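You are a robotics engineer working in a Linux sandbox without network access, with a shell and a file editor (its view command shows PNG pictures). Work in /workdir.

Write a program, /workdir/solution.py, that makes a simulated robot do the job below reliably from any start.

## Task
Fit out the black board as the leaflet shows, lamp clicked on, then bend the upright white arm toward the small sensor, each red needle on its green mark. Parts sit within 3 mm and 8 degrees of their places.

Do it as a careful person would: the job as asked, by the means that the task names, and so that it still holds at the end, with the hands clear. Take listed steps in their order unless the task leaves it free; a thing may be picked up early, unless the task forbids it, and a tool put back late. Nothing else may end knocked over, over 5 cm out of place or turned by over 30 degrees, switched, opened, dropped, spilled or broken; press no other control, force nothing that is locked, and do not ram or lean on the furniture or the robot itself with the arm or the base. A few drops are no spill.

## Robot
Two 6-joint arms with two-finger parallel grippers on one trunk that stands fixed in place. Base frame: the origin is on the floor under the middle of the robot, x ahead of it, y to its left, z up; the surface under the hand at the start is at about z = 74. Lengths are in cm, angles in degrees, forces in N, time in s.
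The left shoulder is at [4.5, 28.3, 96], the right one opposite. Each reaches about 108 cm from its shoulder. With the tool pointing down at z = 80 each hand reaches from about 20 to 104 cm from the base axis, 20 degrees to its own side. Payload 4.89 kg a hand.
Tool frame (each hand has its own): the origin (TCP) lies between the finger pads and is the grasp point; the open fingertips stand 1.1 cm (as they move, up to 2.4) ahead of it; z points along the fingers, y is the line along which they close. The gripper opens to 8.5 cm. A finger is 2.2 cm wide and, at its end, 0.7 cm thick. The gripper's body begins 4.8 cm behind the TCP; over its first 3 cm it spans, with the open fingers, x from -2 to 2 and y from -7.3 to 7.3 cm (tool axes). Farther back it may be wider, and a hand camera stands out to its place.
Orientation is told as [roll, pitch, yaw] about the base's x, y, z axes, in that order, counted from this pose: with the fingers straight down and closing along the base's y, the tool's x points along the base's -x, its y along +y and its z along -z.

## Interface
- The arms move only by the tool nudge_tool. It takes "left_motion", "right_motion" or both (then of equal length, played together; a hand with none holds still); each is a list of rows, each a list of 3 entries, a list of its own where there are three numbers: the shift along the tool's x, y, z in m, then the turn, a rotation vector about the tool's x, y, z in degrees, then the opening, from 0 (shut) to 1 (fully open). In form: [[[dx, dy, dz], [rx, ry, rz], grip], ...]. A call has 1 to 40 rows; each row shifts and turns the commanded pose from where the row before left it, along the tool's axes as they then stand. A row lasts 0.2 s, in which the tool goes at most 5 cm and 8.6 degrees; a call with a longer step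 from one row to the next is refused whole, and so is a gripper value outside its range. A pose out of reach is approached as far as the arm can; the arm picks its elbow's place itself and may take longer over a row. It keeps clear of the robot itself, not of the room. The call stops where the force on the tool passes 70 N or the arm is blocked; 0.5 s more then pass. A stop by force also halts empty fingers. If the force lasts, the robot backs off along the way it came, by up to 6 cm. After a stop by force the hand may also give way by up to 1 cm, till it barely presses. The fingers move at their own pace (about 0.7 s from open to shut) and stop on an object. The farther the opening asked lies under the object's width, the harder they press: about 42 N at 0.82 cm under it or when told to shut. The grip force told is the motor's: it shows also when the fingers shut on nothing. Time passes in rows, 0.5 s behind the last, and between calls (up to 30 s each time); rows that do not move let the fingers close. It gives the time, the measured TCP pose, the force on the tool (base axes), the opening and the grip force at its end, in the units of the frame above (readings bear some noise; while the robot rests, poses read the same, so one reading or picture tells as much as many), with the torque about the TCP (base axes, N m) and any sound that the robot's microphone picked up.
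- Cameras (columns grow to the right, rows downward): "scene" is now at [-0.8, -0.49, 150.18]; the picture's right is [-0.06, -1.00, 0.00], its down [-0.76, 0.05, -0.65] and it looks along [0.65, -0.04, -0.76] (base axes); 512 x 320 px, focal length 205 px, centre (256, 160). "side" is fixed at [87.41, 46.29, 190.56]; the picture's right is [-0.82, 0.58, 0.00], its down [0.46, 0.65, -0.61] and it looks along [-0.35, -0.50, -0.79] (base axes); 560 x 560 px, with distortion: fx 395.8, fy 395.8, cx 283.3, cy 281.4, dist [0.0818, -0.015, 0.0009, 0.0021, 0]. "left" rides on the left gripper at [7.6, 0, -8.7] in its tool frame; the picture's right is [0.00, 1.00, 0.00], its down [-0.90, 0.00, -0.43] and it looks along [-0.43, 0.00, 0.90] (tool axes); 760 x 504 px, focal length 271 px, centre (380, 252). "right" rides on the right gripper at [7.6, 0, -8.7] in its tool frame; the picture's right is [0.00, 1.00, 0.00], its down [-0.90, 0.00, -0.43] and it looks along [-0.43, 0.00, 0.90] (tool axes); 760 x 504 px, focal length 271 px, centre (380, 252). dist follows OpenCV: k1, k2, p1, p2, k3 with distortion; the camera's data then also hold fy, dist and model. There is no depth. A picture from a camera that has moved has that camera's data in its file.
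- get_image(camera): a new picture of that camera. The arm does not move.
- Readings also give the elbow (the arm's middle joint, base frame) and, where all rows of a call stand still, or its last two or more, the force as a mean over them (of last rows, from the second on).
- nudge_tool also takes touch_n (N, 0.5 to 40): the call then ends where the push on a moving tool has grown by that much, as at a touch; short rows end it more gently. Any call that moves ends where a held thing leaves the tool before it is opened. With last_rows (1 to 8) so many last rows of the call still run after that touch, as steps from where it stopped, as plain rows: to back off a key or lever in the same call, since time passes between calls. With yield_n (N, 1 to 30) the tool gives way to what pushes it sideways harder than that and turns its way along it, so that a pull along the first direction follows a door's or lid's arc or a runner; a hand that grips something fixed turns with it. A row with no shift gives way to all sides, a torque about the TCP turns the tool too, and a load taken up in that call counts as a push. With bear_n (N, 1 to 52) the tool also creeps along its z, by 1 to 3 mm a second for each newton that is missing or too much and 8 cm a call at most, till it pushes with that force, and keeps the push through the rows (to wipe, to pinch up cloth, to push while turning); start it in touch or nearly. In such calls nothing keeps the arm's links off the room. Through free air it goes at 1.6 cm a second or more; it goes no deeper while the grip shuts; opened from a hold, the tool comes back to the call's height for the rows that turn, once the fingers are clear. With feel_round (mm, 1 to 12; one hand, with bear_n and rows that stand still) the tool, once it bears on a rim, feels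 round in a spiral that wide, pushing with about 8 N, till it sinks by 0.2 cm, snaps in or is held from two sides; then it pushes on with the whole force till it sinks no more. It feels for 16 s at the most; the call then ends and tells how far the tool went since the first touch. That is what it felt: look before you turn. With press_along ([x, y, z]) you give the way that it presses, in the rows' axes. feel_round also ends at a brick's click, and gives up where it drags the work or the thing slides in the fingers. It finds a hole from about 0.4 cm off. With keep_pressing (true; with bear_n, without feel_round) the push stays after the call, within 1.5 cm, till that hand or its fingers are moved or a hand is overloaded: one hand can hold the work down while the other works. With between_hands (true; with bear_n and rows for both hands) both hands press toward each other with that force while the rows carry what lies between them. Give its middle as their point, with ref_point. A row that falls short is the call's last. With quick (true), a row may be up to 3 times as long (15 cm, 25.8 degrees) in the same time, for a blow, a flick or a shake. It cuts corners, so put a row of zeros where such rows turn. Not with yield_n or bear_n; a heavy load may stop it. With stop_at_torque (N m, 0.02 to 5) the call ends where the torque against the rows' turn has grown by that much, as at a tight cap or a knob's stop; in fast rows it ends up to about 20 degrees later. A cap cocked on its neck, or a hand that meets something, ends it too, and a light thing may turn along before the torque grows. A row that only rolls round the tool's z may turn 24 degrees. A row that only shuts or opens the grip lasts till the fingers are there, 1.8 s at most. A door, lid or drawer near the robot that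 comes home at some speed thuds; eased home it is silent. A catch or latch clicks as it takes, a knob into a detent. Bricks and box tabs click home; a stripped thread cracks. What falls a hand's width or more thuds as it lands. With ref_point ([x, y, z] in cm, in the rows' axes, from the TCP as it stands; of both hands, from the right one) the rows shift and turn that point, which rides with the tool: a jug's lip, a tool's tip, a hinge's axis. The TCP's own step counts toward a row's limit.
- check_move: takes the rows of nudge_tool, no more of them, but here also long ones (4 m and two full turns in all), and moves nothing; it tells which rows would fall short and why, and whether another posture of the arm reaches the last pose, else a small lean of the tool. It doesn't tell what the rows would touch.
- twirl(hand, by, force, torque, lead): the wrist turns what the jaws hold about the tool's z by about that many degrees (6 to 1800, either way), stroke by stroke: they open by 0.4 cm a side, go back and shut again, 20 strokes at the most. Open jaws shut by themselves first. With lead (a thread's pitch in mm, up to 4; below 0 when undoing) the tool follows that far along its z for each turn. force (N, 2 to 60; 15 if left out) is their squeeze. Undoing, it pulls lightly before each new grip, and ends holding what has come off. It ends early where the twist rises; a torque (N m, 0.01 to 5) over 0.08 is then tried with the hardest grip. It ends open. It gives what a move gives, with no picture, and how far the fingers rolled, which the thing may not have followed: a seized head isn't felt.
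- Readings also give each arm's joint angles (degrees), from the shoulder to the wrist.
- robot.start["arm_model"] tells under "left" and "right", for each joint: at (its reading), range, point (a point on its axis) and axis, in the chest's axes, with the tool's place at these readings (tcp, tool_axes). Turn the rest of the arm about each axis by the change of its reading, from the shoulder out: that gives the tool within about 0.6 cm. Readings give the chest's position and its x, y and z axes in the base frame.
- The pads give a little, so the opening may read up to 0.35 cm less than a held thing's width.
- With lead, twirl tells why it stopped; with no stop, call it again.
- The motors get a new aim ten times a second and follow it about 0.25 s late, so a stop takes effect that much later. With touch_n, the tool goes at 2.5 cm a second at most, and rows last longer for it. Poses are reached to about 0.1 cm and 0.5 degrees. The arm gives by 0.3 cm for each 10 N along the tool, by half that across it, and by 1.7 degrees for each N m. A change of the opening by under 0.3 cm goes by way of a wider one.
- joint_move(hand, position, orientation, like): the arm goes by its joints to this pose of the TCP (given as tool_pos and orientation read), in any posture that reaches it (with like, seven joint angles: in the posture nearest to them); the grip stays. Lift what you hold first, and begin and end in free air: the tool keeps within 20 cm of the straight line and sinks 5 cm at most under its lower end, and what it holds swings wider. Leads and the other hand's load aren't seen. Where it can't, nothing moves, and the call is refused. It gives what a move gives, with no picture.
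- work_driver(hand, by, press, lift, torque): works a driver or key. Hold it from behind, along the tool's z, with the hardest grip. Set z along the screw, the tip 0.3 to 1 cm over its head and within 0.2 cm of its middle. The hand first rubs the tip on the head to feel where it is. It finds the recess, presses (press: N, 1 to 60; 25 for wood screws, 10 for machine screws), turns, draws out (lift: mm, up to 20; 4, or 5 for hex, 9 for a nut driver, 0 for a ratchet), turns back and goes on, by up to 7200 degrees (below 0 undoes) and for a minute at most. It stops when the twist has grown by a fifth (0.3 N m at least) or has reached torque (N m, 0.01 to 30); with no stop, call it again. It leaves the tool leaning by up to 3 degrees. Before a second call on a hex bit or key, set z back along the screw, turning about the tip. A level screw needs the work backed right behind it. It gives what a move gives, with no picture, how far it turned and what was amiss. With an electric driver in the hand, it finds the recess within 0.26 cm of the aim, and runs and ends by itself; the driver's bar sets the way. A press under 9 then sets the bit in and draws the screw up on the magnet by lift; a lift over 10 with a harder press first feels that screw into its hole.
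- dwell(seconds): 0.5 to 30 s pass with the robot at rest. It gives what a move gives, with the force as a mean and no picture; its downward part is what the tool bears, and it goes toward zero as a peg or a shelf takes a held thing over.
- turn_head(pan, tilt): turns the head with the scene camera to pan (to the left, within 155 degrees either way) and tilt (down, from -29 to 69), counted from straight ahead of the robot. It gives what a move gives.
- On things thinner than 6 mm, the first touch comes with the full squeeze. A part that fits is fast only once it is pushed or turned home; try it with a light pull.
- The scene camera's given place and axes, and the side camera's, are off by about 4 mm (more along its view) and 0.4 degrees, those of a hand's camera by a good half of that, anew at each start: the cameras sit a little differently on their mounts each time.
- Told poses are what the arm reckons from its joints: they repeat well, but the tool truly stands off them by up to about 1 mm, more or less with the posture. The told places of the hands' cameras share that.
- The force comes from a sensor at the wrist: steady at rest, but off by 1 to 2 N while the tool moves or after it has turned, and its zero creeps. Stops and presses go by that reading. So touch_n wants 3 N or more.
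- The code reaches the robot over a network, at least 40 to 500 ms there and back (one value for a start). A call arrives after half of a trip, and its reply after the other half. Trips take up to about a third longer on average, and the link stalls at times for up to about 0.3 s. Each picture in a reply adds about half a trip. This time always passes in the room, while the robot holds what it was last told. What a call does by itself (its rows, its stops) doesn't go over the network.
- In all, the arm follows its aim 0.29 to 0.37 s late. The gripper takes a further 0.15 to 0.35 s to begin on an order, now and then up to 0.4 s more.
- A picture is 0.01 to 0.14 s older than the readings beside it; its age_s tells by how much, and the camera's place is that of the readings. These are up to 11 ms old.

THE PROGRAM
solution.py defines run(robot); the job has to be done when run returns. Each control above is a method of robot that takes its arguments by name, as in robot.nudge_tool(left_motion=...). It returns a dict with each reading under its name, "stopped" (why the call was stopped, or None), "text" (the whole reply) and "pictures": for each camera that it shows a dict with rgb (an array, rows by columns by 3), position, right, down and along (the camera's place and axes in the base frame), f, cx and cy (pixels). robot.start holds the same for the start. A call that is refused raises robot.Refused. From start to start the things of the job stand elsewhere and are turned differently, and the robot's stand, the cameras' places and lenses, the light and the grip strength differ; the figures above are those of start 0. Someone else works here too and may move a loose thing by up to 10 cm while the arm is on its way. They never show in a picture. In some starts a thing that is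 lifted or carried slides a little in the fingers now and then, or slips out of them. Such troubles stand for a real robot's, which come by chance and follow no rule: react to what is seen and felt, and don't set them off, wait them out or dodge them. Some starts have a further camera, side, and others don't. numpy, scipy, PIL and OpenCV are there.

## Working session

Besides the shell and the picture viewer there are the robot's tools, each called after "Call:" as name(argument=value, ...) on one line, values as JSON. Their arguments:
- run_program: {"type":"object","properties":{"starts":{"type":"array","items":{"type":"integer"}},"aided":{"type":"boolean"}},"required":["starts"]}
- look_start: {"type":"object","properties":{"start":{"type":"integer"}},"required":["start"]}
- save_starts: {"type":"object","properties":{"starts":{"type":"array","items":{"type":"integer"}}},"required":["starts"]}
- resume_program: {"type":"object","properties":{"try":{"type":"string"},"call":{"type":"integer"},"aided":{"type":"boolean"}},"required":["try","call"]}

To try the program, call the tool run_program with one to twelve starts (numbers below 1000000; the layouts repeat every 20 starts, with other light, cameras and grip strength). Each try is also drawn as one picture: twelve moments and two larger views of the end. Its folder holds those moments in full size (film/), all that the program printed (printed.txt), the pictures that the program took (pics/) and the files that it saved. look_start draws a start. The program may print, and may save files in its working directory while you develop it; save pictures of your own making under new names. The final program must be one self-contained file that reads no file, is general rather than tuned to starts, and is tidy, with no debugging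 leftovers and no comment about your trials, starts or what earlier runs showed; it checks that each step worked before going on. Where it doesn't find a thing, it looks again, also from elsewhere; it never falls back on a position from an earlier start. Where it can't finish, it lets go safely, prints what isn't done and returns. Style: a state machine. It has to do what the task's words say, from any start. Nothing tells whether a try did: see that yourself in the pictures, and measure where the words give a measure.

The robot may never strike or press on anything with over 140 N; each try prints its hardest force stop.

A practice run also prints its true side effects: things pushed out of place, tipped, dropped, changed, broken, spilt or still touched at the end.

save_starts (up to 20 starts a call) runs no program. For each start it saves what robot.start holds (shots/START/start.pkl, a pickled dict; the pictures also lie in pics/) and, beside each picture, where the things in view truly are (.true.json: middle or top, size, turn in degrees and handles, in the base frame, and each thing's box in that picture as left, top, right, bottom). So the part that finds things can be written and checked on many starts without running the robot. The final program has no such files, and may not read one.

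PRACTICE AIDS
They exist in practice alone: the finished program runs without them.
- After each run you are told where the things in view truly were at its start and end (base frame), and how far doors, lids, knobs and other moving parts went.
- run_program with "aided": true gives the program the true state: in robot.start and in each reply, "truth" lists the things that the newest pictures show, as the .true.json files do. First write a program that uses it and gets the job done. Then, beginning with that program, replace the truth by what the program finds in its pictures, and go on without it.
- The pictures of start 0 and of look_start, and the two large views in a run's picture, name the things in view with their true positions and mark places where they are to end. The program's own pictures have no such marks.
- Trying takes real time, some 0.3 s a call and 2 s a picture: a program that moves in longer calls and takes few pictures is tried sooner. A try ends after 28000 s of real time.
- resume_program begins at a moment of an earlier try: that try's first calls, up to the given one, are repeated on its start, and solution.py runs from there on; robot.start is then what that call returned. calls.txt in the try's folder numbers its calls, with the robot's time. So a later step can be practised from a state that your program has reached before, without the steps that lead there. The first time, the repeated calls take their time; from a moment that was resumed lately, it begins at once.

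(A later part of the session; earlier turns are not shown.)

```bash
cd /workdir/dev; cat src/a_model.py src/b_vision.py
```

```text
"""Fit out the teaching arm's board, then bend the arm until each needle is on its mark.

The order is the leaflet's: battery, nest, sensor, lamp, turret, shoulder, elbow, wrist.
Lengths are in cm, angles in degrees, forces in N. A pose is a 4 x 4 matrix.
"""
import itertools
from collections import Counter
from dataclasses import dataclass
from enum import Enum, auto

import cv2
import numpy as np
from scipy.optimize import least_squares
from scipy.spatial.transform import Rotation


class Trouble(Exception):
    """A step did not work."""


# ---------------------------------------------------------------- poses

X, Y, Z = np.eye(3)
DOWN = np.diag([-1.0, 1.0, -1.0, 1.0])      # the tool at zero roll, pitch and yaw
inv, norm = np.linalg.inv, np.linalg.norm


def motion(step):
    """The pose given by a shift and a rotation vector."""
    pose = np.eye(4)
    pose[:3, :3] = cv2.Rodrigues(np.radians(np.asarray(step[3:], float)))[0]
    pose[:3, 3] = step[:3]
    return pose


def shift(x, y, z):
    return motion([x, y, z, 0, 0, 0])


def turn(axis, angle):
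    return motion([0, 0, 0, *(angle * axis)])


def step_between(a, b):
    """Shift and rotation vector from pose a to pose b, in a's axes."""
    change = inv(a) @ b
    return np.r_[change[:3, 3], Rotation.from_matrix(change[:3, :3]).as_rotvec(degrees=True)]


def near(a, b, distance, angle):
    step = step_between(a, b)
    return norm(step[:3]) <= distance and norm(step[3:]) <= angle


def place(pose, points):
    return np.asarray(points, float) @ pose[:3, :3].T + pose[:3, 3]


def moved_to(pose, position):
    return shift(*(position - pose[:3, 3])) @ pose


def raised(pose, height):
    return shift(0, 0, height) @ pose


def backed(tool, distance):
    return tool @ shift(0, 0, -distance)


def heading(vector):
    return np.degrees(np.arctan2(vector[1], vector[0]))


def lean(pose):
    """The angle between a pose's z axis and straight up."""
    return np.degrees(np.arccos(np.clip(pose[2, 2], -1, 1)))


def line(a, b, distance, angle):
    """Evenly spaced poses after a, up to b, no farther apart than given."""
    step = step_between(a, b)
    count = int(max(norm(step[:3]) / distance, norm(step[3:]) / angle)) + 1
    return [a @ motion(step * (i + 1) / count) for i in range(count)]


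def lattice(xs, ys, zs):
    return np.array(list(itertools.product(xs, ys, zs)), float)


def ring(radius, x, z):
    angles = np.linspace(0, 2 * np.pi, 24, endpoint=False)
    return np.c_[x + radius * np.cos(angles), radius * np.sin(angles), np.full(24, z)]


CORNERS = lattice(*[(-1, 1)] * 3)


def bevelled_box(size, bevel):
    return np.vstack([CORNERS * (np.array(size) / 2 - bevel * (1 - axis)) for axis in (X, Y, Z)])


# ---------------------------------------------------------------- the kit

# The board's frame: origin in the middle of its top, x away from the robot, y to the left.
BOARD_SIZE = np.array([23.0, 35.0, 1.5])
BOARD_HOLES = lattice(np.arange(-4, 5) * 2.5, np.arange(-6.5, 7) * 2.5, [0.03])
TURRET = shift(5.5, -10.5, 4.8)
FITTINGS = (                                # middle and size
    ((-6.8, -7.5, 0.62), (3.9, 6.9, 1.25)),         # battery bay
    ((-6.4, 10.1, 0.55), (0.9, 4.3, 1.1)),          # the nest's pins
    ((7.5, 13.75, 0.5), (3.0, 3.0, 1.0)),           # lamp socket
    ((7.5, 13.75, 1.5), (1.1, 1.1, 1.0)),           # its stud
    ((5.5, -10.5, 2.5), (8.8, 8.8, 5.0)),           # the teaching arm's pedestal
)
LEAFLET_WIDTH, LEAFLET_SLANT, LEAFLET_LEAN = 42.0, 28.2, 20.0
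TABLE_HEIGHT = 74.0


@dataclass(frozen=True, eq=False)
class Part:
    """A loose part. Its frame: origin in the middle, x along its length, z up."""
    name: str
    size: tuple
    seat: np.ndarray        # where it belongs, in the board's frame
    entry: float            # how far it sinks from the rim of its seat
    depths: tuple           # how far the fingertips may pass its middle, the best first
    hues: tuple             # its colour: hues from, to
    saturation: float       # and the least saturation
    patches: tuple          # convex patches of it: points, and RGB weights that are high on them
    seam: tuple = ()        # a line along it that tells which way is up: y, z, and its face's roll
    dark: bool = False      # its colour shows on its top alone
    round: bool = False
    snaps: bool = False


def seat_at(x, y, z):
    return shift(x, y, z) @ turn(Z, 90)


GREEN, AMBER, RED, PALE = (-0.6, 1, -0.4), (0.8, 0.2, -1), (1, -0.6, -0.4), (0.3, 0.3, 0.3)
LAMP_DOME = ((1.43, -0.95), (1.43, 0.9), (1.33, 1.35), (1.08, 1.73), (0.7, 1.98), (0.2, 2.1))

BATTERY = Part(
    "battery", (6.0, 3.0, 3.0), seat_at(-6.8, -7.5, 1.5), entry=1.25, depths=(0.5, -0.1, -0.75),
    hues=(138, 178), saturation=0.19, patches=((bevelled_box((5.93, 2.92, 3.0), 0.08), GREEN),),
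    seam=(-1.48, 0.6, 90))
NEST = Part(
    "nest", (5.6, 3.8, 2.5), seat_at(-6.4, 10.1, 1.25), entry=1.1, depths=(0.75, 0.1, -0.5),
    hues=(10, 31), saturation=0.48, patches=((bevelled_box((5.6, 3.8, 2.5), 0.06), AMBER),),
    seam=(1.25, 1.25, 0))
SENSOR = Part(
    "sensor", (4.4, 2.4, 2.2), seat_at(-6.4, 10.1, 2.9), entry=0.7, depths=(0.1, -0.12, -0.35, -0.6),
    hues=(-35, 9), saturation=0.2,
    patches=((ring(0.53, -0.8, 1.12), RED), (ring(0.53, 0.8, 1.12), RED),
             (lattice((-1.9, 1.9), (-0.97, 0.97), [1.1]), PALE)),
    seam=(0.4, 1.1, 0), dark=True)
LAMP = Part(
    "lamp", (3.0, 3.0, 4.2), seat_at(7.5, 13.75, 3.1), entry=1.0, depths=(1.5, 0.55, 0.25, -0.1),
    hues=(31, 58), saturation=0.22, patches=((np.vstack([ring(r, 0, z) for r, z in LAMP_DOME]), AMBER),),
    round=True, snaps=True)
PARTS = (BATTERY, NEST, SENSOR, LAMP)


def in_seat(part, pose):
    """Whether a pose on the board is the part's seat, either way round."""
    return any(near(pose @ turn(Z, yaw), part.seat, 0.25, 6) for yaw in range(0, 360, 5 if part.round else 180))


@dataclass(frozen=True, eq=False)
class Joint:
    """A joint of the teaching arm, with the link that it turns (along z in the link's frame)."""
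    name: str
    rise: float             # from the joint before it
    axis: np.ndarray
    dial: np.ndarray        # in the joint's unturned frame: x to the zero, z out of the face
    radius: float           # of the dial's black face
    boxes: tuple            # the link's shape: middle and size
    width: float            # of the link between the fingers
    holds: tuple            # poses of the tool on the link, the best first
    lag: float              # by which the link stays behind the hand that leads it


def upright_dial(depth):
    return shift(-depth, 0, 0) @ turn(Y, -90)


def holds_from_front(height):
    return tuple(backed(shift(0, 0, height) @ turn(Y, -pitch) @ DOWN, 0.5) for pitch in (55, 62, 50))


def holds_from_back(height, rolls):
    return tuple(backed(shift(0, 0, height) @ turn(X, roll) @ turn(Z, yaw) @ DOWN, 0.5)
                 for roll in rolls for yaw in (-90, 90))


JOINTS = (
    Joint("turret", 0.0, Z, turn(Z, 180), 4.2,
          (((0, 0, 3.4), (5.6, 5.2, 6.8)),), 3.3, holds_from_front(9.8), 0.0),
    Joint("shoulder", 4.2, -X, upright_dial(2.8), 2.38,
          (((0, 0, 5.0), (3.8, 3.3, 10.0)), ((-0.2, 0, 11.5), (4.4, 4.2, 4.2))),
          3.3, holds_from_front(5.6), 1.4),
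    Joint("elbow", 11.5, -X, upright_dial(2.07), 2.19,
          (((0, 0, 4.5), (2.4, 3.0, 9.0)), ((-0.2, 0, 10.0), (3.1, 3.7, 3.7))),
          2.4, holds_from_back(5.2, (75, 90, 60)), 0.8),
    Joint("wrist", 10.0, -X, upright_dial(1.35), 1.79,
          (((0, 0, 3.7), (2.6, 2.6, 3.4)), ((0, 0, 6.8), (1.0, 1.0, 2.8))),
          2.35, holds_from_back(4.9, (110, 100, 120)), 0.5),
)


def link_pose(board, angles, index):
    """The frame of the link that the joint with this index turns."""
    pose = board @ TURRET
    for joint, angle in zip(JOINTS[:index + 1], angles):
        pose = pose @ shift(0, 0, joint.rise) @ turn(joint.axis, angle)
    return pose


def dial_pose(board, angles, index):
    return link_pose(board, [*angles[:index], 0], index) @ JOINTS[index].dial


# ---------------------------------------------------------------- seeing

class Picture:
    """A picture with its camera's pose; mount corrects the pose that the robot tells."""

    def __init__(self, shot, mount=np.eye(4)):
        self.rgb = np.asarray(shot["rgb"], np.float32)
        self.grey = self.rgb.mean(axis=2)
        self.hsv = cv2.cvtColor(cv2.GaussianBlur(self.rgb, (0, 0), 0.8), cv2.COLOR_RGB2HSV)
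        self.focal = shot["f"]
        self.centre = np.array([shot["cx"], shot["cy"]]) - 0.5
        self.told = shift(*shot["position"])
        axes = np.array([shot["right"], shot["down"], shot["along"]]).T
        self.told[:3, :3] = Rotation.from_matrix(axes).as_matrix()
        self.pose = self.told @ mount

    @property
    def eye(self):
        return self.pose[:3, 3]

    def project(self, points):
        seen = (points - self.eye) @ self.pose[:3, :3]
        return seen[..., :2] / np.maximum(seen[..., 2:], 0.1) * self.focal + self.centre

    def ray(self, pixel):
        ray = self.pose[:3, :3] @ np.r_[(pixel - self.centre) / self.focal, 1]
        return ray / norm(ray)

    def point_at_height(self, pixel, height):
        ray = self.ray(pixel)
        return self.eye + ray * (height - self.eye[2]) / min(ray[2], -0.01)

    def scale(self, point):
        """Pixels to the cm at a point."""
        return self.focal / np.maximum((point - self.eye) @ self.pose[:3, 2], 1.0)

    def flat(self, image, plane, reach, scale):
        """The image as it falls on the square round a pose: columns along x, rows along y."""
        ticks = np.arange(-round(reach * scale), round(reach * scale) + 1) / scale
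        xs, ys = np.meshgrid(ticks, ticks)
        return sample(image, self.project(place(plane, np.dstack([xs, ys, 0 * xs]))))

    def coloured(self, hues, saturation):
        hue, strength, value = cv2.split(self.hsv)
        return ((hue - hues[0]) % 360 < hues[1] - hues[0]) & (strength > saturation) & (value > 45)


def sample(image, pixels):
    return cv2.remap(image, pixels.astype(np.float32), None, cv2.INTER_CUBIC)


def plane_grid(reach, scale):
    """The x and y of each pixel of Picture.flat."""
    ticks = np.arange(-round(reach * scale), round(reach * scale) + 1) / scale
    return np.meshgrid(ticks, ticks)


def best_match(image, pattern, scale, method=cv2.TM_CCOEFF_NORMED):
    """How well a pattern fits, and where: x and y from the middle of a flat image."""
    scores = cv2.matchTemplate(image, pattern.astype(np.float32), method)
    row, column = np.add(np.unravel_index(scores[1:-1, 1:-1].argmax(), np.subtract(scores.shape, 2)), 1)

    def summit(before, at, after):
        return np.clip(0.5 * (before - after) / min(before - 2 * at + after, -1e-9), -1, 1)

    spot = np.array([column + summit(*scores[row, column - 1:column + 2]),
                     row + summit(*scores[row - 1:row + 2, column])])
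    return scores[row, column], (spot - (len(scores) - 1) / 2) / scale


def search_plane(picture, image, pattern, around, reach, yaws, scale):
    """The score (1 is perfect) and pose of a level pattern of weights in an image of -1 to 1."""
    found = []
    for yaw in yaws:
        plane = around @ turn(Z, yaw)
        flat = picture.flat(image.astype(np.float32), plane, reach + len(pattern) // 2 / scale, scale)
        score, spot = best_match(flat, pattern / np.abs(pattern).sum(), scale, cv2.TM_CCORR)
        found.append((score, plane @ shift(*spot, 0)))
    return max(found, key=lambda item: item[0])


def find_board(picture, around, reach, yaws, scale):
    """The board's pose, from its dark top on the lighter table, or None."""
    xs, ys = plane_grid(BOARD_SIZE[1] / 2 + 3, scale)
    outside = np.maximum(np.abs(xs) - BOARD_SIZE[0] / 2, np.abs(ys) - BOARD_SIZE[1] / 2)
    pattern = np.sign(-outside) * (np.abs(outside) < 3)
    light = np.percentile(picture.grey, 70)
    darkness = np.clip((0.62 - picture.grey / light) * 8, -1, 1)
    score, pose = search_plane(picture, darkness, pattern, around, reach, yaws, scale)
    return pose if score > 0.5 else None


def find_leaflet(picture, board):
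    """The pose of the middle of the leaflet's front foot, where white hides the blue, or None."""
    xs, ys = plane_grid(LEAFLET_WIDTH / 2 + 6, 2)
    beyond = np.abs(ys) - LEAFLET_WIDTH / 2
    pattern = (1.0 * ((beyond < 0) & (xs > 0) & (xs < 4)) - ((beyond < 0) & (xs < 0) & (xs > -4))
               - 2.0 * ((beyond > 0) & (xs > 0) & (xs < 3)))
    light = picture.grey > 0.6 * np.percentile(picture.grey, 70)
    blue = (picture.rgb[..., 2] - picture.rgb[..., 0]) / (picture.grey + 1)
    table = np.percentile(picture.flat(blue, board, 25, 1), 70)
    white = np.where(light, np.clip((0.45 - blue / table) * 4, -1, 1), -0.3)
    around = board @ shift(22, 12, -BOARD_SIZE[2])
    score, pose = search_plane(picture, white, pattern, around, 32, range(-30, 31, 2), 2)
    return pose if score > 0.4 else None


def find_holes(picture, board, reach):
    """The board's holes that show: their points on the board and their pixels."""
    radii = np.hypot(*plane_grid(0.6, 20))
    pattern = cv2.GaussianBlur(1.0 * (radii < 0.31) - 2.0 * (radii < 0.25), (0, 0), 1.2)
    points, pixels = [], []
    for hole in BOARD_HOLES:
        flat = picture.flat(picture.grey, board @ shift(*hole), 0.6 + reach, 20)
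        score, spot = best_match(flat, pattern, 20)
        if score > 0.6 and flat.min() > 0:
            points.append(hole)
            pixels.append(picture.project(place(board, hole + [*spot, 0])))
    return np.reshape(points, (-1, 3)), np.reshape(pixels, (-1, 2))


def board_in(picture, board, reach=0.4):
    """The board's exact pose as this one picture shows it."""
    points, pixels = find_holes(picture, board, reach)

    def misses(step):
        return picture.project(place(board @ motion(step), points)) - pixels

    step = least_squares(lambda step: np.r_[misses(step).ravel(), 0.5 * step], np.zeros(6),
                         loss="soft_l1", f_scale=0.2).x
    if np.sum(norm(misses(step), axis=1) < 0.7) < 12:
        raise Trouble("the board's holes do not show")
    return board @ motion(step)


def calibrate_camera(pictures, board):
    """The correction of a hand camera's mount, and the board's pose, from the board's holes."""
    holes = [find_holes(picture, board_in(picture, board, 1.0), 0.2) for picture in pictures]

    def unpack(values):
        return motion(values[:6]), board @ motion([*values[6:9], 0, 0, values[9]])

    def misses(values):
        mount, pose = unpack(values)
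        rows = [values[:6]]
        for picture, (points, pixels) in zip(pictures, holes):
            picture.pose = picture.told @ mount
            rows.append((picture.project(place(pose, points)) - pixels).ravel())
        return np.concatenate(rows)

    values = least_squares(misses, np.zeros(10), loss="soft_l1", f_scale=0.5).x
    if np.median(np.abs(misses(values))) > 0.8:
        raise Trouble("the views of the board do not agree")
    return unpack(values)


def outline_edges(picture, part, pose, reach):
    """Points on a part's outlines, the outward normals, the edges seen there and their contrast."""
    found = []
    offsets = np.arange(-reach - 1, reach + 1.1, 0.25)
    for points, weights in part.patches:
        corners = picture.project(place(pose, points))
        order = cv2.convexHull(corners.astype(np.float32), returnPoints=False).ravel()
        order = np.r_[order, order[0]]
        sides = np.diff(corners[order], axis=0)
        run = np.r_[0, np.cumsum(norm(sides, axis=1) + 1e-9)]
        stops = (np.arange(80) + 0.5) / 80 * run[-1]
        spots = np.column_stack([np.interp(stops, run, column) for column in points[order].T])
        normals = (sides / np.diff(run)[:, None])[np.searchsorted(run, stops) - 1, ::-1] * [1, -1]
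        if part.round and place(inv(pose), picture.eye)[2] < points[0, 2]:
            spots[np.isclose(spots[:, 2], points[0, 2]), :2] *= -1      # its foot hides the far rim
        pixels = picture.project(place(pose, spots))
        profile = sample(picture.rgb, pixels[:, None] + offsets[:, None] * normals[:, None]) @ weights
        drop = cv2.GaussianBlur(profile[:, :-8] - profile[:, 8:], (9, 1), 2)
        edges = pixels + offsets[4 + drop.argmax(axis=1), None] * normals
        found.append((spots, normals, edges, drop.max(axis=1)))
    return [np.concatenate(column) for column in zip(*found)]


RESTING = np.array([2, 2, 1e-3, 1e-3, 1e-3, 20])        # play of a part along and about its axes
GRIPPED = np.array([1.0, 1, 1, 1, 1, 1])
LOOSE = np.array([2, 2, 2, 30, 30, 30])


def fit_part(pictures, part, pose, play, reaches=(0.5, 0.3, 0.15, 0.12)):
    """Draw a part's outlines onto the edges in the pictures: its pose, and the share that fits."""
    step = np.zeros(6)
    if part.round:
        play = play * [1, 1, 1, 1, 1, 1e-4]
    for reach in reaches:
        scales = [picture.scale(pose[:3, 3]) for picture in pictures]
        seen = [outline_edges(picture, part, pose @ motion(step), max(reach * scale, 2))
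                for picture, scale in zip(pictures, scales)]
        clear = np.concatenate([contrast > 5 for *_, contrast in seen])

        def misses(step):
            return np.concatenate([
                np.sum((picture.project(place(pose @ motion(step), spots)) - edges) * normals, axis=1)
                / (0.5 + 0.04 * scale)
                for picture, scale, (spots, normals, edges, _) in zip(pictures, scales, seen)])

        for _ in range(4):
            miss = misses(step)
            slopes = np.column_stack([(misses(step + 0.01 * unit) - miss) / 0.01 for unit in np.eye(6)])
            weighted = slopes.T * clear / (1 + (miss / (6 * reach)) ** 2)
            step -= np.linalg.solve(weighted @ slopes + np.diag(play ** -2.0),
                                    weighted @ miss + step / play ** 2)
    return pose @ motion(step), np.mean(clear & (np.abs(misses(step)) < 1.2))


COMPASS = ring(1, 0, 0)[:, :2]


def extents(pixels):
    """The middle of a set of pixels, and how far it reaches from there in each direction."""
    reach = (pixels @ COMPASS.T).max(axis=-2)
    middle = 2 * reach @ COMPASS / len(COMPASS)
    return middle, reach - middle @ COMPASS.T


def coloured_points(part):
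    return np.vstack([points for points, weights in part.patches if weights != PALE])


def coloured_middle(part):
    points = coloured_points(part)
    return (points.min(axis=0) + points.max(axis=0)) / 2


def blobs(picture, part):
    """The extents of each region, or group of spots, that has a part's colour."""
    mask = picture.coloured(part.hues, part.saturation).astype(np.uint8)
    mask = cv2.morphologyEx(mask, cv2.MORPH_OPEN, np.ones((3, 3)))
    spots = sum(weights != PALE for _, weights in part.patches)
    if spots == 1:
        mask = cv2.morphologyEx(mask, cv2.MORPH_CLOSE, np.ones((5, 5)))
    outlines = cv2.findContours(mask, cv2.RETR_EXTERNAL, cv2.CHAIN_APPROX_SIMPLE)[0]
    outlines = sorted(outlines, key=cv2.contourArea)[-12:]
    return [extents(np.vstack(group)[:, 0]) for group in itertools.combinations(outlines, spots)]


def floor_under(board, point):
    """The height of the board or the table, whichever is under a point."""
    on_board = np.all(np.abs(place(inv(board), point)[:2]) < BOARD_SIZE[:2] / 2)
    return board[2, 3] - (0 if on_board else BOARD_SIZE[2])


def find_upright(picture, part, board):
    """The pose of a part that stands upright on the table or on the board, or None."""
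    points, middle = coloured_points(part), coloured_middle(part)
    found = []
    for pixel, reach in blobs(picture, part):
        for floor in (board[2, 3], board[2, 3] - BOARD_SIZE[2]):
            centre = picture.point_at_height(pixel, floor + part.size[2] / 2 + middle[2]) - middle
            if floor_under(board, centre) != floor or picture.scale(centre) < 4.5:
                continue
            poses = [shift(*centre) @ turn(Z, yaw) for yaw in range(0, 180, 6)]
            misfit = [np.abs(extents(picture.project(place(pose, points)))[1] - reach).mean()
                      for pose in poses]
            if min(misfit) < 0.25 * reach.mean():
                found.append(fit_part([picture], part, poses[np.argmin(misfit)], RESTING))
    pose, share = max(found, key=lambda item: item[1], default=(None, 0))
    return pose if share > 0.75 else None


def right_way_up(pictures, part, pose, pivot=(0, 0, 0)):
    """The pose, rolled about the pivot so that the outline stays and the seams show best."""
    if not part.seam:
        return pose
    y, z, roll = part.seam
    strip = lattice(np.linspace(-1.5, 1.5, 15), np.linspace(-0.2, 0.2, 9), [0]).reshape(15, 9, 3)

    def evidence(pose):
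        total = 0.0
        for picture, yaw in itertools.product(pictures, (0, 180)):
            face = pose @ turn(Z, yaw) @ shift(0, y, z) @ turn(X, roll)
            sight = place(inv(face), picture.eye)
            if sight[2] > 0.3 * norm(sight):
                profile = sample(picture.grey, picture.project(place(face, strip))).mean(axis=0)
                total += min(np.ptp(profile), 25) - 10
        return total

    rolls = range(0, 360, 90 if abs(part.size[1] - part.size[2]) < 0.5 and not any(pivot) else 180)
    return max((pose @ shift(*pivot) @ turn(X, roll) @ inv(shift(*pivot)) for roll in rolls),
               key=lambda pose: evidence(pose) + 0.1 * pose[2, 2])


def find_fallen(pictures, part, board):
    """The pose of a part that lies in any way, from its colour in several pictures, or None."""
    points = coloured_points(part) - coloured_middle(part)
    seen = [(picture, *blob) for picture in pictures for blob in blobs(picture, part)]
    if not seen:
        return None
    spots = np.array([picture.point_at_height(pixel, board[2, 3] + height)
                      for picture, pixel, _ in seen for height in np.arange(-0.6, 5.5, 0.2)])
    votes = np.array([
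        np.maximum(1 - norm(picture.project(spots) - pixel, axis=1) / picture.scale(spots) / 0.7, 0)
        * (np.abs(reach.max() / picture.scale(spots) / norm(points, axis=1).max() - 0.9) < 0.35)
        for picture, pixel, reach in seen])
    turns = Rotation.random(1500, random_state=0).as_matrix()
    for _ in range(3):
        best = votes.sum(axis=0).argmax()
        agreeing = list(itertools.compress(seen, votes[:, best]))
        votes[votes[:, best] > 0] = 0
        views = list({picture: None for picture, *_ in agreeing})
        if len(views) < 2:
            continue
        clouds = spots[best] + points @ turns.transpose(0, 2, 1)
        misfit = sum(np.minimum(np.abs(extents(picture.project(clouds))[1] / reach - 1).mean(axis=1), 0.25)
                     for picture, _, reach in agreeing)
        likely = turns[np.argsort(misfit)[np.arange(7) ** 3]]
        guesses = [motion([*spots[best], *rotation]) @ turn(X, roll) @ shift(*-coloured_middle(part))
                   for rotation in Rotation.from_matrix(likely).as_rotvec(degrees=True) for roll in (0, 180)]
        for keep in (3, 1, 1):
            fits = sorted((fit_part(views, part, guess, LOOSE, (0.8, 0.6, 0.3, 0.12)) for guess in guesses),
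                          key=lambda item: -item[1])
            guesses = [pose for pose, _ in fits[:keep]]
        if fits[0][1] > 0.65:
            return right_way_up(pictures, part, guesses[0], coloured_middle(part))
    return None


def find_dark_box(pictures, part, board, spot):
    """The pose of a dark part that lies flat near a spot, from its upper face's edges, or None."""
    scale, reach, height = 8, 14, np.mean(part.size[1:])
    half_length, half_width = round(part.size[0] * scale / 2), round(height * scale / 2)
    found = []
    for floor, yaw in itertools.product((board[2, 3], board[2, 3] - BOARD_SIZE[2]), range(0, 180, 5)):
        plane = shift(*spot[:2], floor + height) @ turn(Z, yaw)
        flats = np.array([picture.flat(picture.hsv, plane, reach, scale)[..., 2] for picture in pictures])
        slopes = np.abs(np.gradient(np.log(np.maximum(flats, 20)), axis=(1, 2)))
        lengthwise = np.subtract(*np.minimum(slopes / 0.05, 1).mean(axis=1))
        sides, ends = cv2.blur(lengthwise, (2 * half_length - 3, 1)), cv2.blur(-lengthwise, (1, 2 * half_width - 3))
        score = np.min([np.roll(sides, way * half_width, 0) for way in (-1, 1)]
                       + [np.roll(ends, way * half_length, 1) for way in (-1, 1)], axis=0)
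        row, column = np.unravel_index(score.argmax(), score.shape)
        pose = plane @ shift(column / scale - reach, row / scale - reach, -height / 2)
        colour = np.median([sample(picture.hsv, picture.project(pose[None, None, :3, 3])) for picture in pictures], axis=0)
        if floor_under(board, pose[:3, 3]) == floor and colour[0, 0, 1] < 0.3:
            found.append((score.max(), pose))
    score, pose = max(found, key=lambda item: item[0], default=(0, None))
    return right_way_up(pictures, part, pose) if score > 0.22 else None


def levelled(part, pose):
    """A part's pose, made upright if it nearly is; a round part is spun till its y is level."""
    if lean(pose) < 4:
        return shift(*pose[:3, 3]) @ turn(Z, 0 if part.round else heading(pose[:3, 0]))
    if part.round:
        return shift(*pose[:3, 3]) @ turn(Z, heading(pose[:3, 2])) @ turn(Y, lean(pose))
    return pose


def centre_dial(picture, dial, radius):
    """A dial's pose, moved in its plane onto the black face in the picture."""
    radii = np.hypot(*plane_grid(radius + 0.15, 20))
    flat = picture.flat(picture.rgb.min(axis=2), dial, radius + 2, 20)
    score, spot = best_match(flat, np.clip((radii - radius) * 10, -1, 1), 20)
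    if score < 0.45:
        raise Trouble("a dial does not show")
    return dial @ shift(*spot, 0)


def pointer_angle(picture, dial, radius, weights):
    """The angle of the red needle or of the green mark: the middle between its two sides."""
    angles = np.arange(-60, 150, 0.25)
    rays = np.c_[np.cos(np.radians(angles)), np.sin(np.radians(angles)), 0 * angles]
    points = np.linspace(0.72, 0.92, 8)[:, None, None] * radius * rays
    colour = (sample(picture.rgb, picture.project(place(dial, points))) @ weights).mean(axis=0)
    colour -= np.median(colour)
    if colour.max() < 8:
        raise Trouble("a needle or its mark does not show")
    strong = angles[(colour > 0.4 * colour.max()) & (np.abs(angles - angles[colour.argmax()]) < 18)]
    return (strong[0] + strong[-1]) / 2
```

```bash
cd /workdir/dev; cat src/c_robot.py src/z_dev.py
```

```text
# ---------------------------------------------------------------- the room and the robot

FULL_OPEN = 8.5
CAMERA = shift(7.6, 0, -8.7) @ turn(Y, -25.6) @ turn(Z, 90)     # in the tool's frame
TRAVEL_MARGIN = 0.6


def fingertip(opening):
    """How far the fingertips, which swing on links, stand ahead of the TCP."""
    return np.sqrt(5.7 ** 2 - (opening / 2 - 0.55) ** 2) - 3.23


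def hand_balls(opening):
    """Balls (x, y, z, radius, margin included) round the hand, in the tool's frame."""
    tip = fingertip(opening)
    balls = [(0, 0, -6.8, 2.3), (0, 0, -11, 5), (0, 0, -15, 5.5), (0, 0, -19, 5.5),
             (8.2, 0, -10, 3.2), (5, 0, -11.5, 2.5)]
    for side in (-1, 1):
        for back, radius in ((0.35, 0.35), (1.2, 0.5), (2.2, 0.65), (3.4, 0.9)):
            balls += [(edge * (1.1 - radius), side * (opening / 2 + radius), tip - back, radius + 0.2)
                      for edge in (-1, 0, 1)]
        balls += [(0, side * (opening / 2 + 1.4), tip - 5.2, 1.9),
                  (0, side * 2.7, -6.8, 2.4), (0, side * 5.2, -6, 2.7), (0, side * 3.5, -10, 3.5)]
    return np.array(balls)


def part_balls(part, pose):
    """Balls at the corners, edges and faces of a part."""
    points = lattice(*[(-1, 0, 1)] * 3) * (np.array(part.size) / 2 - 0.5)
    return np.c_[place(pose, points), np.full(len(points), 0.6)]


class Room:
    """What is known of the things on the table."""

    def __init__(self):
        self.board = None
        self.leaflet = None                 # in the board's frame
        self.parts = {}
        self.angles = [0.0] * len(JOINTS)

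    def boxes(self, without=None, angles=None):
        """Poses and sizes of the boxes round everything but the given part."""
        boxes = [(self.board @ shift(0, 0, -BOARD_SIZE[2] - 10), (200, 300, 20)),
                 (self.board @ shift(0, 0, -BOARD_SIZE[2] / 2), BOARD_SIZE)]
        boxes += [(self.board @ shift(*middle), size) for middle, size in FITTINGS]
        boxes += [(pose, part.size) for part, pose in self.parts.items() if part is not without]
        for index, joint in enumerate(JOINTS):
            link = link_pose(self.board, angles or self.angles, index)
            boxes += [(link @ shift(*middle), size) for middle, size in joint.boxes]
        if self.leaflet is not None:
            ridge = self.board @ self.leaflet @ turn(Y, LEAFLET_LEAN) @ shift(0, 0, LEAFLET_SLANT)
            boxes += [(ridge @ turn(Y, fold) @ shift(0, 0, -LEAFLET_SLANT / 2),
                       (1.5, LEAFLET_WIDTH + 3, LEAFLET_SLANT + 1)) for fold in (0, -2 * LEAFLET_LEAN)]
        return tuple(np.array(column, float) for column in zip(*boxes))


def gaps(centres, radii, boxes):
    """The distance from each ball to the nearest box."""
    poses, sizes = boxes
    local = (centres.reshape(1, -1, 3) - poses[:, None, :3, 3]) @ poses[:, :3, :3]
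    beyond = np.abs(local) - sizes[:, None] / 2
    distance = norm(np.maximum(beyond, 0), axis=2) + np.minimum(beyond.max(axis=2), 0)
    return distance.min(axis=0).reshape(centres.shape[:-1]) - radii


class Skeleton:
    """The shape of one of the robot's arms, elbow up, for any pose of its tool."""

    def __init__(self, model, chest):
        base, shoulder, _, elbow, wrist, knuckle, flange = np.array(model["point"])
        across = np.array(model["axis"][1])
        self.base = base + chest
        self.offsets = [(point - base) @ across for point in (shoulder, elbow, knuckle)]
        self.upper = norm(np.cross(elbow - shoulder, across))
        self.fore = norm(wrist - elbow)
        self.neck = abs((flange - knuckle) @ model["axis"][5])
        self.hand = (model["tcp"] - knuckle) @ model["tool_axes"][2]

    def balls(self, tools):
        """For each pose: centres of balls round the arm, their radii, and whether it is in reach."""
        pointing = tools[:, :3, 2]
        head = tools[:, :3, 3] - self.hand * pointing - self.base
        swing = (np.arctan2(head[:, 1], head[:, 0])
                 - np.arcsin(self.offsets[2] / np.maximum(norm(head[:, :2], axis=1), 15)))
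        out = np.c_[np.cos(swing), np.sin(swing), 0 * swing]
        across = np.cross(Z, out)
        neck = np.cross(pointing, across)
        square = norm(neck, axis=1)
        neck /= square[:, None] + 1e-9
        knuckle = head - self.neck * neck
        ahead, up = np.sum(knuckle * out, axis=1), knuckle[:, 2]
        span = np.hypot(ahead, up)
        slope = np.arctan2(up, ahead) + np.arccos(np.clip(
            (span ** 2 + self.upper ** 2 - self.fore ** 2) / (2 * span * self.upper), -1, 1))
        elbow = self.upper * (np.cos(slope)[:, None] * out + np.sin(slope)[:, None] * Z)
        upper_side, fore_side, hand_side = (offset * across for offset in self.offsets)
        wrist = knuckle - hand_side + fore_side
        links = ((upper_side, elbow + upper_side, 4, 8.0), (elbow + fore_side, wrist, 8, 6.5),
                 (1.15 * wrist - 0.15 * knuckle, knuckle, 4, 7.0), (knuckle - neck, head, 3, 7.0))
        centres = np.concatenate([np.linspace(a, b, count, axis=1) for a, b, count, _ in links], axis=1)
        radii = np.concatenate([[radius] * count for *_, count, radius in links])
        unwound = np.sum(-neck * tools[:, :3, 0], axis=1) > np.cos(np.radians(168))
        in_reach = (unwound & (square > 0.4) & (ahead > 15) & (span > 24)
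                    & (span < self.upper + self.fore - 1.0))
        return centres + self.base, radii, in_reach


class Link:
    """The connection to the robot, with its newest readings."""

    def __init__(self, robot):
        self.robot = robot
        self.readings = dict(robot.start)
        self.snapped = False

    def call(self, control, **arguments):
        try:
            reply = getattr(self.robot, control)(**arguments)
        except self.robot.Refused as refusal:
            raise Trouble(f"{control} was refused: {refusal}") from refusal
        self.readings.update(reply)
        self.snapped |= any(sound in str(reply.get("heard")) for sound in ("snap", "click"))
        return reply

    def picture(self, camera, mount=np.eye(4)):
        return Picture(self.call("get_image", camera=camera)["pictures"][camera], mount)


class Hand:
    """One of the robot's arms with its gripper and camera."""

    def __init__(self, link, room, side):
        self.link, self.room, self.side = link, room, side
        self.skeleton = Skeleton(link.readings["arm_model"][side], link.readings["chest position"])
        self.outward = np.sign(self.skeleton.base[1])
        self.rest = shift(*self.skeleton.base) @ shift(44, 16 * self.outward, 8) @ DOWN
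        self.opening = min(self.width, FULL_OPEN)
        self.mount = np.eye(4)
        self.board = None                   # as this arm's joints and camera reckon it
        self.part = None                    # the part in the fingers
        self.held = None                    # and its pose in the tool's frame

    @property
    def pose(self):
        pose = shift(*self.link.readings[f"{self.side}_tool_pos"])
        angles = self.link.readings[f"{self.side}_orientation"]
        pose[:3, :3] = Rotation.from_euler("xyz", angles, degrees=True).as_matrix()
        return pose @ DOWN

    @property
    def width(self):
        return self.link.readings[f"{self.side}_width"]

    @property
    def force(self):
        return np.array(self.link.readings[f"{self.side}_force"])

    def picture(self):
        return self.link.picture(self.side, self.mount)

    def play(self, steps, **options):
        """Run steps of the tool; tells why they were stopped, or None."""
        rows = [[(step[:3] / 100).tolist(), step[3:].tolist(), self.opening / FULL_OPEN] for step in steps]
        for first in range(0, len(rows), 40):
            reply = self.link.call("nudge_tool", **{f"{self.side}_motion": rows[first:first + 40]}, **options)
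            if reply["stopped"]:
                return reply["stopped"]
        return None

    def stand(self, rows, **options):
        return self.play(np.zeros((rows, 6)), **options)

    def grip(self, opening):
        self.opening = min(opening, FULL_OPEN)
        self.stand(1)

    def feel_along(self, way, pace=3.5, **options):
        """Go straight from pose to pose and settle; tells why it was stopped, or None."""
        poses = [self.pose]
        for goal in way:
            poses += line(poses[-1], goal, pace, 8)
        return self.play([*map(step_between, poses, poses[1:]), np.zeros(6)], **options)

    def follow(self, way, pace=3.5, **options):
        stopped = self.feel_along(way, pace, **options)
        if stopped or not near(self.pose, way[-1], 1.0, 5):
            raise Trouble(f"the {self.side} hand fell short: {stopped or 'out of reach'}")

    def home_in(self, goal, within):
        """Correct the pose until the spot between the fingertips is this near to its goal."""
        tips = shift(0, 0, 3)
        for _ in range(5):
            if near(self.pose @ tips, goal @ tips, within, 0.3 + 5 * within):
                break
            self.follow([goal], 1.0)

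    def gaps(self, tools, balls, boxes):
        """The gap of each ball of hand and arm (columns) at each pose of the tool (rows)."""
        tools = np.array(tools)
        centres, radii, in_reach = self.skeleton.balls(tools)
        in_reach &= np.abs(tools[:, 1, 3] + self.rest[1, 3]) > 24       # the other hand rests there
        own = balls[:, :3] @ tools[:, :3, :3].transpose(0, 2, 1) + tools[:, None, :3, 3]
        found = gaps(np.hstack([own, centres]), np.r_[balls[:, 3], radii], boxes)
        return np.where(in_reach[:, None], found, -np.inf)

    def fits(self, tools, opening, boxes, margin=0.0):
        return self.gaps(tools, hand_balls(opening), boxes).min() >= margin

    def route(self, goal):
        """Poses that lead to the goal clear of all that is known, or None."""
        start, boxes = self.pose, self.room.boxes(without=self.part)
        balls = hand_balls(self.width)
        if self.part:
            balls = np.vstack([balls, part_balls(self.part, self.held)])
        ends = np.minimum(self.gaps([start, goal], balls, boxes) - 0.1, TRAVEL_MARGIN)
        if ends[1].min() < -0.3:
            return None

        def free(a, b):
            poses = np.array(line(a, b, 1.0, 5))
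            away = [norm(poses[:, :3, 3] - end[:3, 3], axis=1)[:, None] for end in (start, goal)]
            needed = np.minimum(ends[0] + 0.1 * away[0], ends[1] + 0.1 * away[1])
            return np.all(self.gaps(poses, balls, boxes) >= np.minimum(needed, 2 * TRAVEL_MARGIN))

        for stops in self.detours(start, goal):
            way = [start, *stops, goal]
            if (not stops or np.all(self.gaps(stops, balls, boxes) >= ends.min(axis=0))) and all(map(free, way, way[1:])):
                return way[1:]
        return None

    def detours(self, start, goal):
        """Lists of poses to pass through, from none to ever wider ways round."""
        yield []
        ahead = turn(Z, heading(goal[:3, 3] - self.skeleton.base)) @ DOWN
        for rise in (0, 2, 4, 8):
            top = max(start[2, 3], goal[2, 3]) + rise
            first, last = raised(start, top - start[2, 3]), raised(goal, top - goal[2, 3])
            yield [first, last]
            yield [first, moved_to(ahead, (first[:3, 3] + last[:3, 3]) / 2), last]
        chance = np.random.default_rng(0)
        for spread in np.linspace(4, 25, 500):
            stops = []
            for share in np.sort(chance.random(chance.integers(1, 4))):
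                spot = start[:3, 3] + share * (goal[:3, 3] - start[:3, 3])
                spot += spread * chance.uniform([-1.2, -1, -0.1], [0.6, 1, 1])
                stops.append(moved_to((start, ahead, goal)[int(2 * share + chance.random())], spot))
            yield [backed(start, spread / 2 * chance.random()), *stops,
                   backed(goal, spread / 2 * chance.random())]

    def travel(self, goal):
        way = self.route(goal)
        if way is None:
            raise Trouble(f"the {self.side} hand has no free way")
        self.follow(way, 2.5 if self.part else 3.5)


def in_view(tool, points):
    """Whether a hand camera shows these points clear of its own fingers."""
    seen = place(inv(tool @ CAMERA), points)
    return np.all((np.abs(seen[:, 0]) < 1.2 * seen[:, 2])
                  & (seen[:, 1] < 0.12 * seen[:, 2]) & (seen[:, 1] > -0.85 * seen[:, 2]))


def vantages(points, yaws, slopes, distances):
    """Poses of the tool from which its camera looks down at the points by these slopes."""
    middle = shift(*np.mean(points, axis=0))
    for yaw, distance, slope, aside in itertools.product(yaws, distances, slopes, (5, 15, 25)):
        sight = middle @ turn(Z, yaw) @ turn(Y, slope - 90) @ DOWN
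        tool = backed(sight, distance) @ turn(Y, -aside) @ turn(Z, 90) @ inv(CAMERA)
        if in_view(tool, points):
            yield tool




# ---- dev wrapper
import time as _time, pickle as _pickle
_LOG=open('log.txt','w')
np.set_printoptions(suppress=True,precision=2,linewidth=250)
def _log(*a): print(*a,file=_LOG,flush=True)
def _p(T): return 'None' if T is None else '%s yaw %.1f lean %.1f'%(T[:3,3],heading(T[:3,0]),lean(T))
_call=Link.call; _N=[0,0]; _REC=[]; _JOB=[]
def _c(self,control,**a):
    r=_call(self,control,**a); _N[0]+=1
    s='left' if 'left_motion' in a else 'right'
    if control=='nudge_tool':
        _log('  #%d'%_N[0],s[0],len(a[s+'_motion']),{k:v for k,v in a.items() if 'motion' not in k} or '',r[s+'_tool_pos'],r[s+'_orientation'],'F',r[s+'_force'],'w',r[s+'_width'],(r['stopped'] or '')[11:75],r.get('heard') or '')
    elif control=='get_image':
        _N[1]+=1; j=_JOB[0]
        _log('  #%d PIC %d'%(_N[0],_N[1]),a['camera'],[(t['name'].split()[-1],t['now']) if 'now' in t else (t['name'].split()[-1],t['centre'],t['yaw'],t['tilt']) for t in r.get('truth',[]) if ('now' in t and not j.part and j.joint) or (j.part and j.part.name.replace('battery','pack')==t['name'].split()[-1])] or '')
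        _REC.append(dict(n=_N[1],call=_N[0],cam=a['camera'],state=j._state,part=j.part and j.part.name,joint=j.joint and j.joint.name,mount=j.hand.mount,board=j.hand.board,rboard=j.room.board,tool=j.hand.pose,held=j.hand.held,width=j.hand.width,truth=r.get('truth'),angles=list(j.room.angles)))
        _pickle.dump(_REC,open('rec.pkl','wb'))
    return r
Link.call=_c
def _wrap(name):
    f=getattr(Job,name)
    def g(self):
        _JOB[:]=[self]; self._state=name; t=_time.process_time()
        _log(name.upper(),self.part.name if self.part else self.joint.name if self.joint else '')
        try: return f(self)
        except Trouble as e: _log('!! TROUBLE',e); raise
        except Exception: import traceback; _log('!! CRASH',traceback.format_exc()); raise
        finally:
            if _time.process_time()-t>3: _log('   cpu %.1f'%(_time.process_time()-t))
    setattr(Job,name,g)
for _s in State:
    if _s is not State.DONE: _wrap(_s.name.lower())
def _trace(name,fmt):
    f=globals()[name]
    def g(*a,**k):
        r=f(*a,**k); m=fmt(r,*a)
        if m: _log('     ',name,m)
        return r
    globals()[name]=g
_trace('fit_part',lambda r,pics,part,*a:_JOB[0].part is part and len(pics)==1 and '%s %s share %.2f'%(part.name,_p(r[0]),r[1]) or _JOB[0]._state=='inspect' and '%s %s share %.2f'%(part.name,step_between(a[0],r[0]),r[1]))
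_trace('search_plane',lambda r,*a:'%.2f %s'%(r[0],_p(r[1])))
_trace('calibrate_camera',lambda r,*a:'%s %s'%(step_between(np.eye(4),r[0]),_p(r[1])))
_trace('pointer_angle',lambda r,*a:'%.1f'%r)
_trace('centre_dial',lambda r,p,d,*a:'%s'%step_between(d,r)[:2])
_trace('find_fallen',lambda r,p,*a:'%d %s'%(len(p),_p(r)))
_trace('find_dark_box',lambda r,p,*a:'%d %s'%(len(p),_p(r)))
_transfers=transfers
def transfers(*a):
    for r in _transfers(*a):
        _log('      transfer %s grasp %s w %.1f open %.1f goal %s final %s'%(r.hand.side,_p(r.grasp@DOWN),r.width,r.opening,_p(r.goal),r.final)); yield r
_mj=Job.measure_joint
def _m(self,j):
    e=_mj(self,j); t=[t['now'] for t in self.link.readings.get('truth') or [] if t['name'].endswith(j.name)]
    _log('      MEAS',self._state,j.name,'%.1f mark %.1f true'%(self.room.angles[JOINTS.index(j)],self.marks[j]),*t); return e
Job.measure_joint=_m
```

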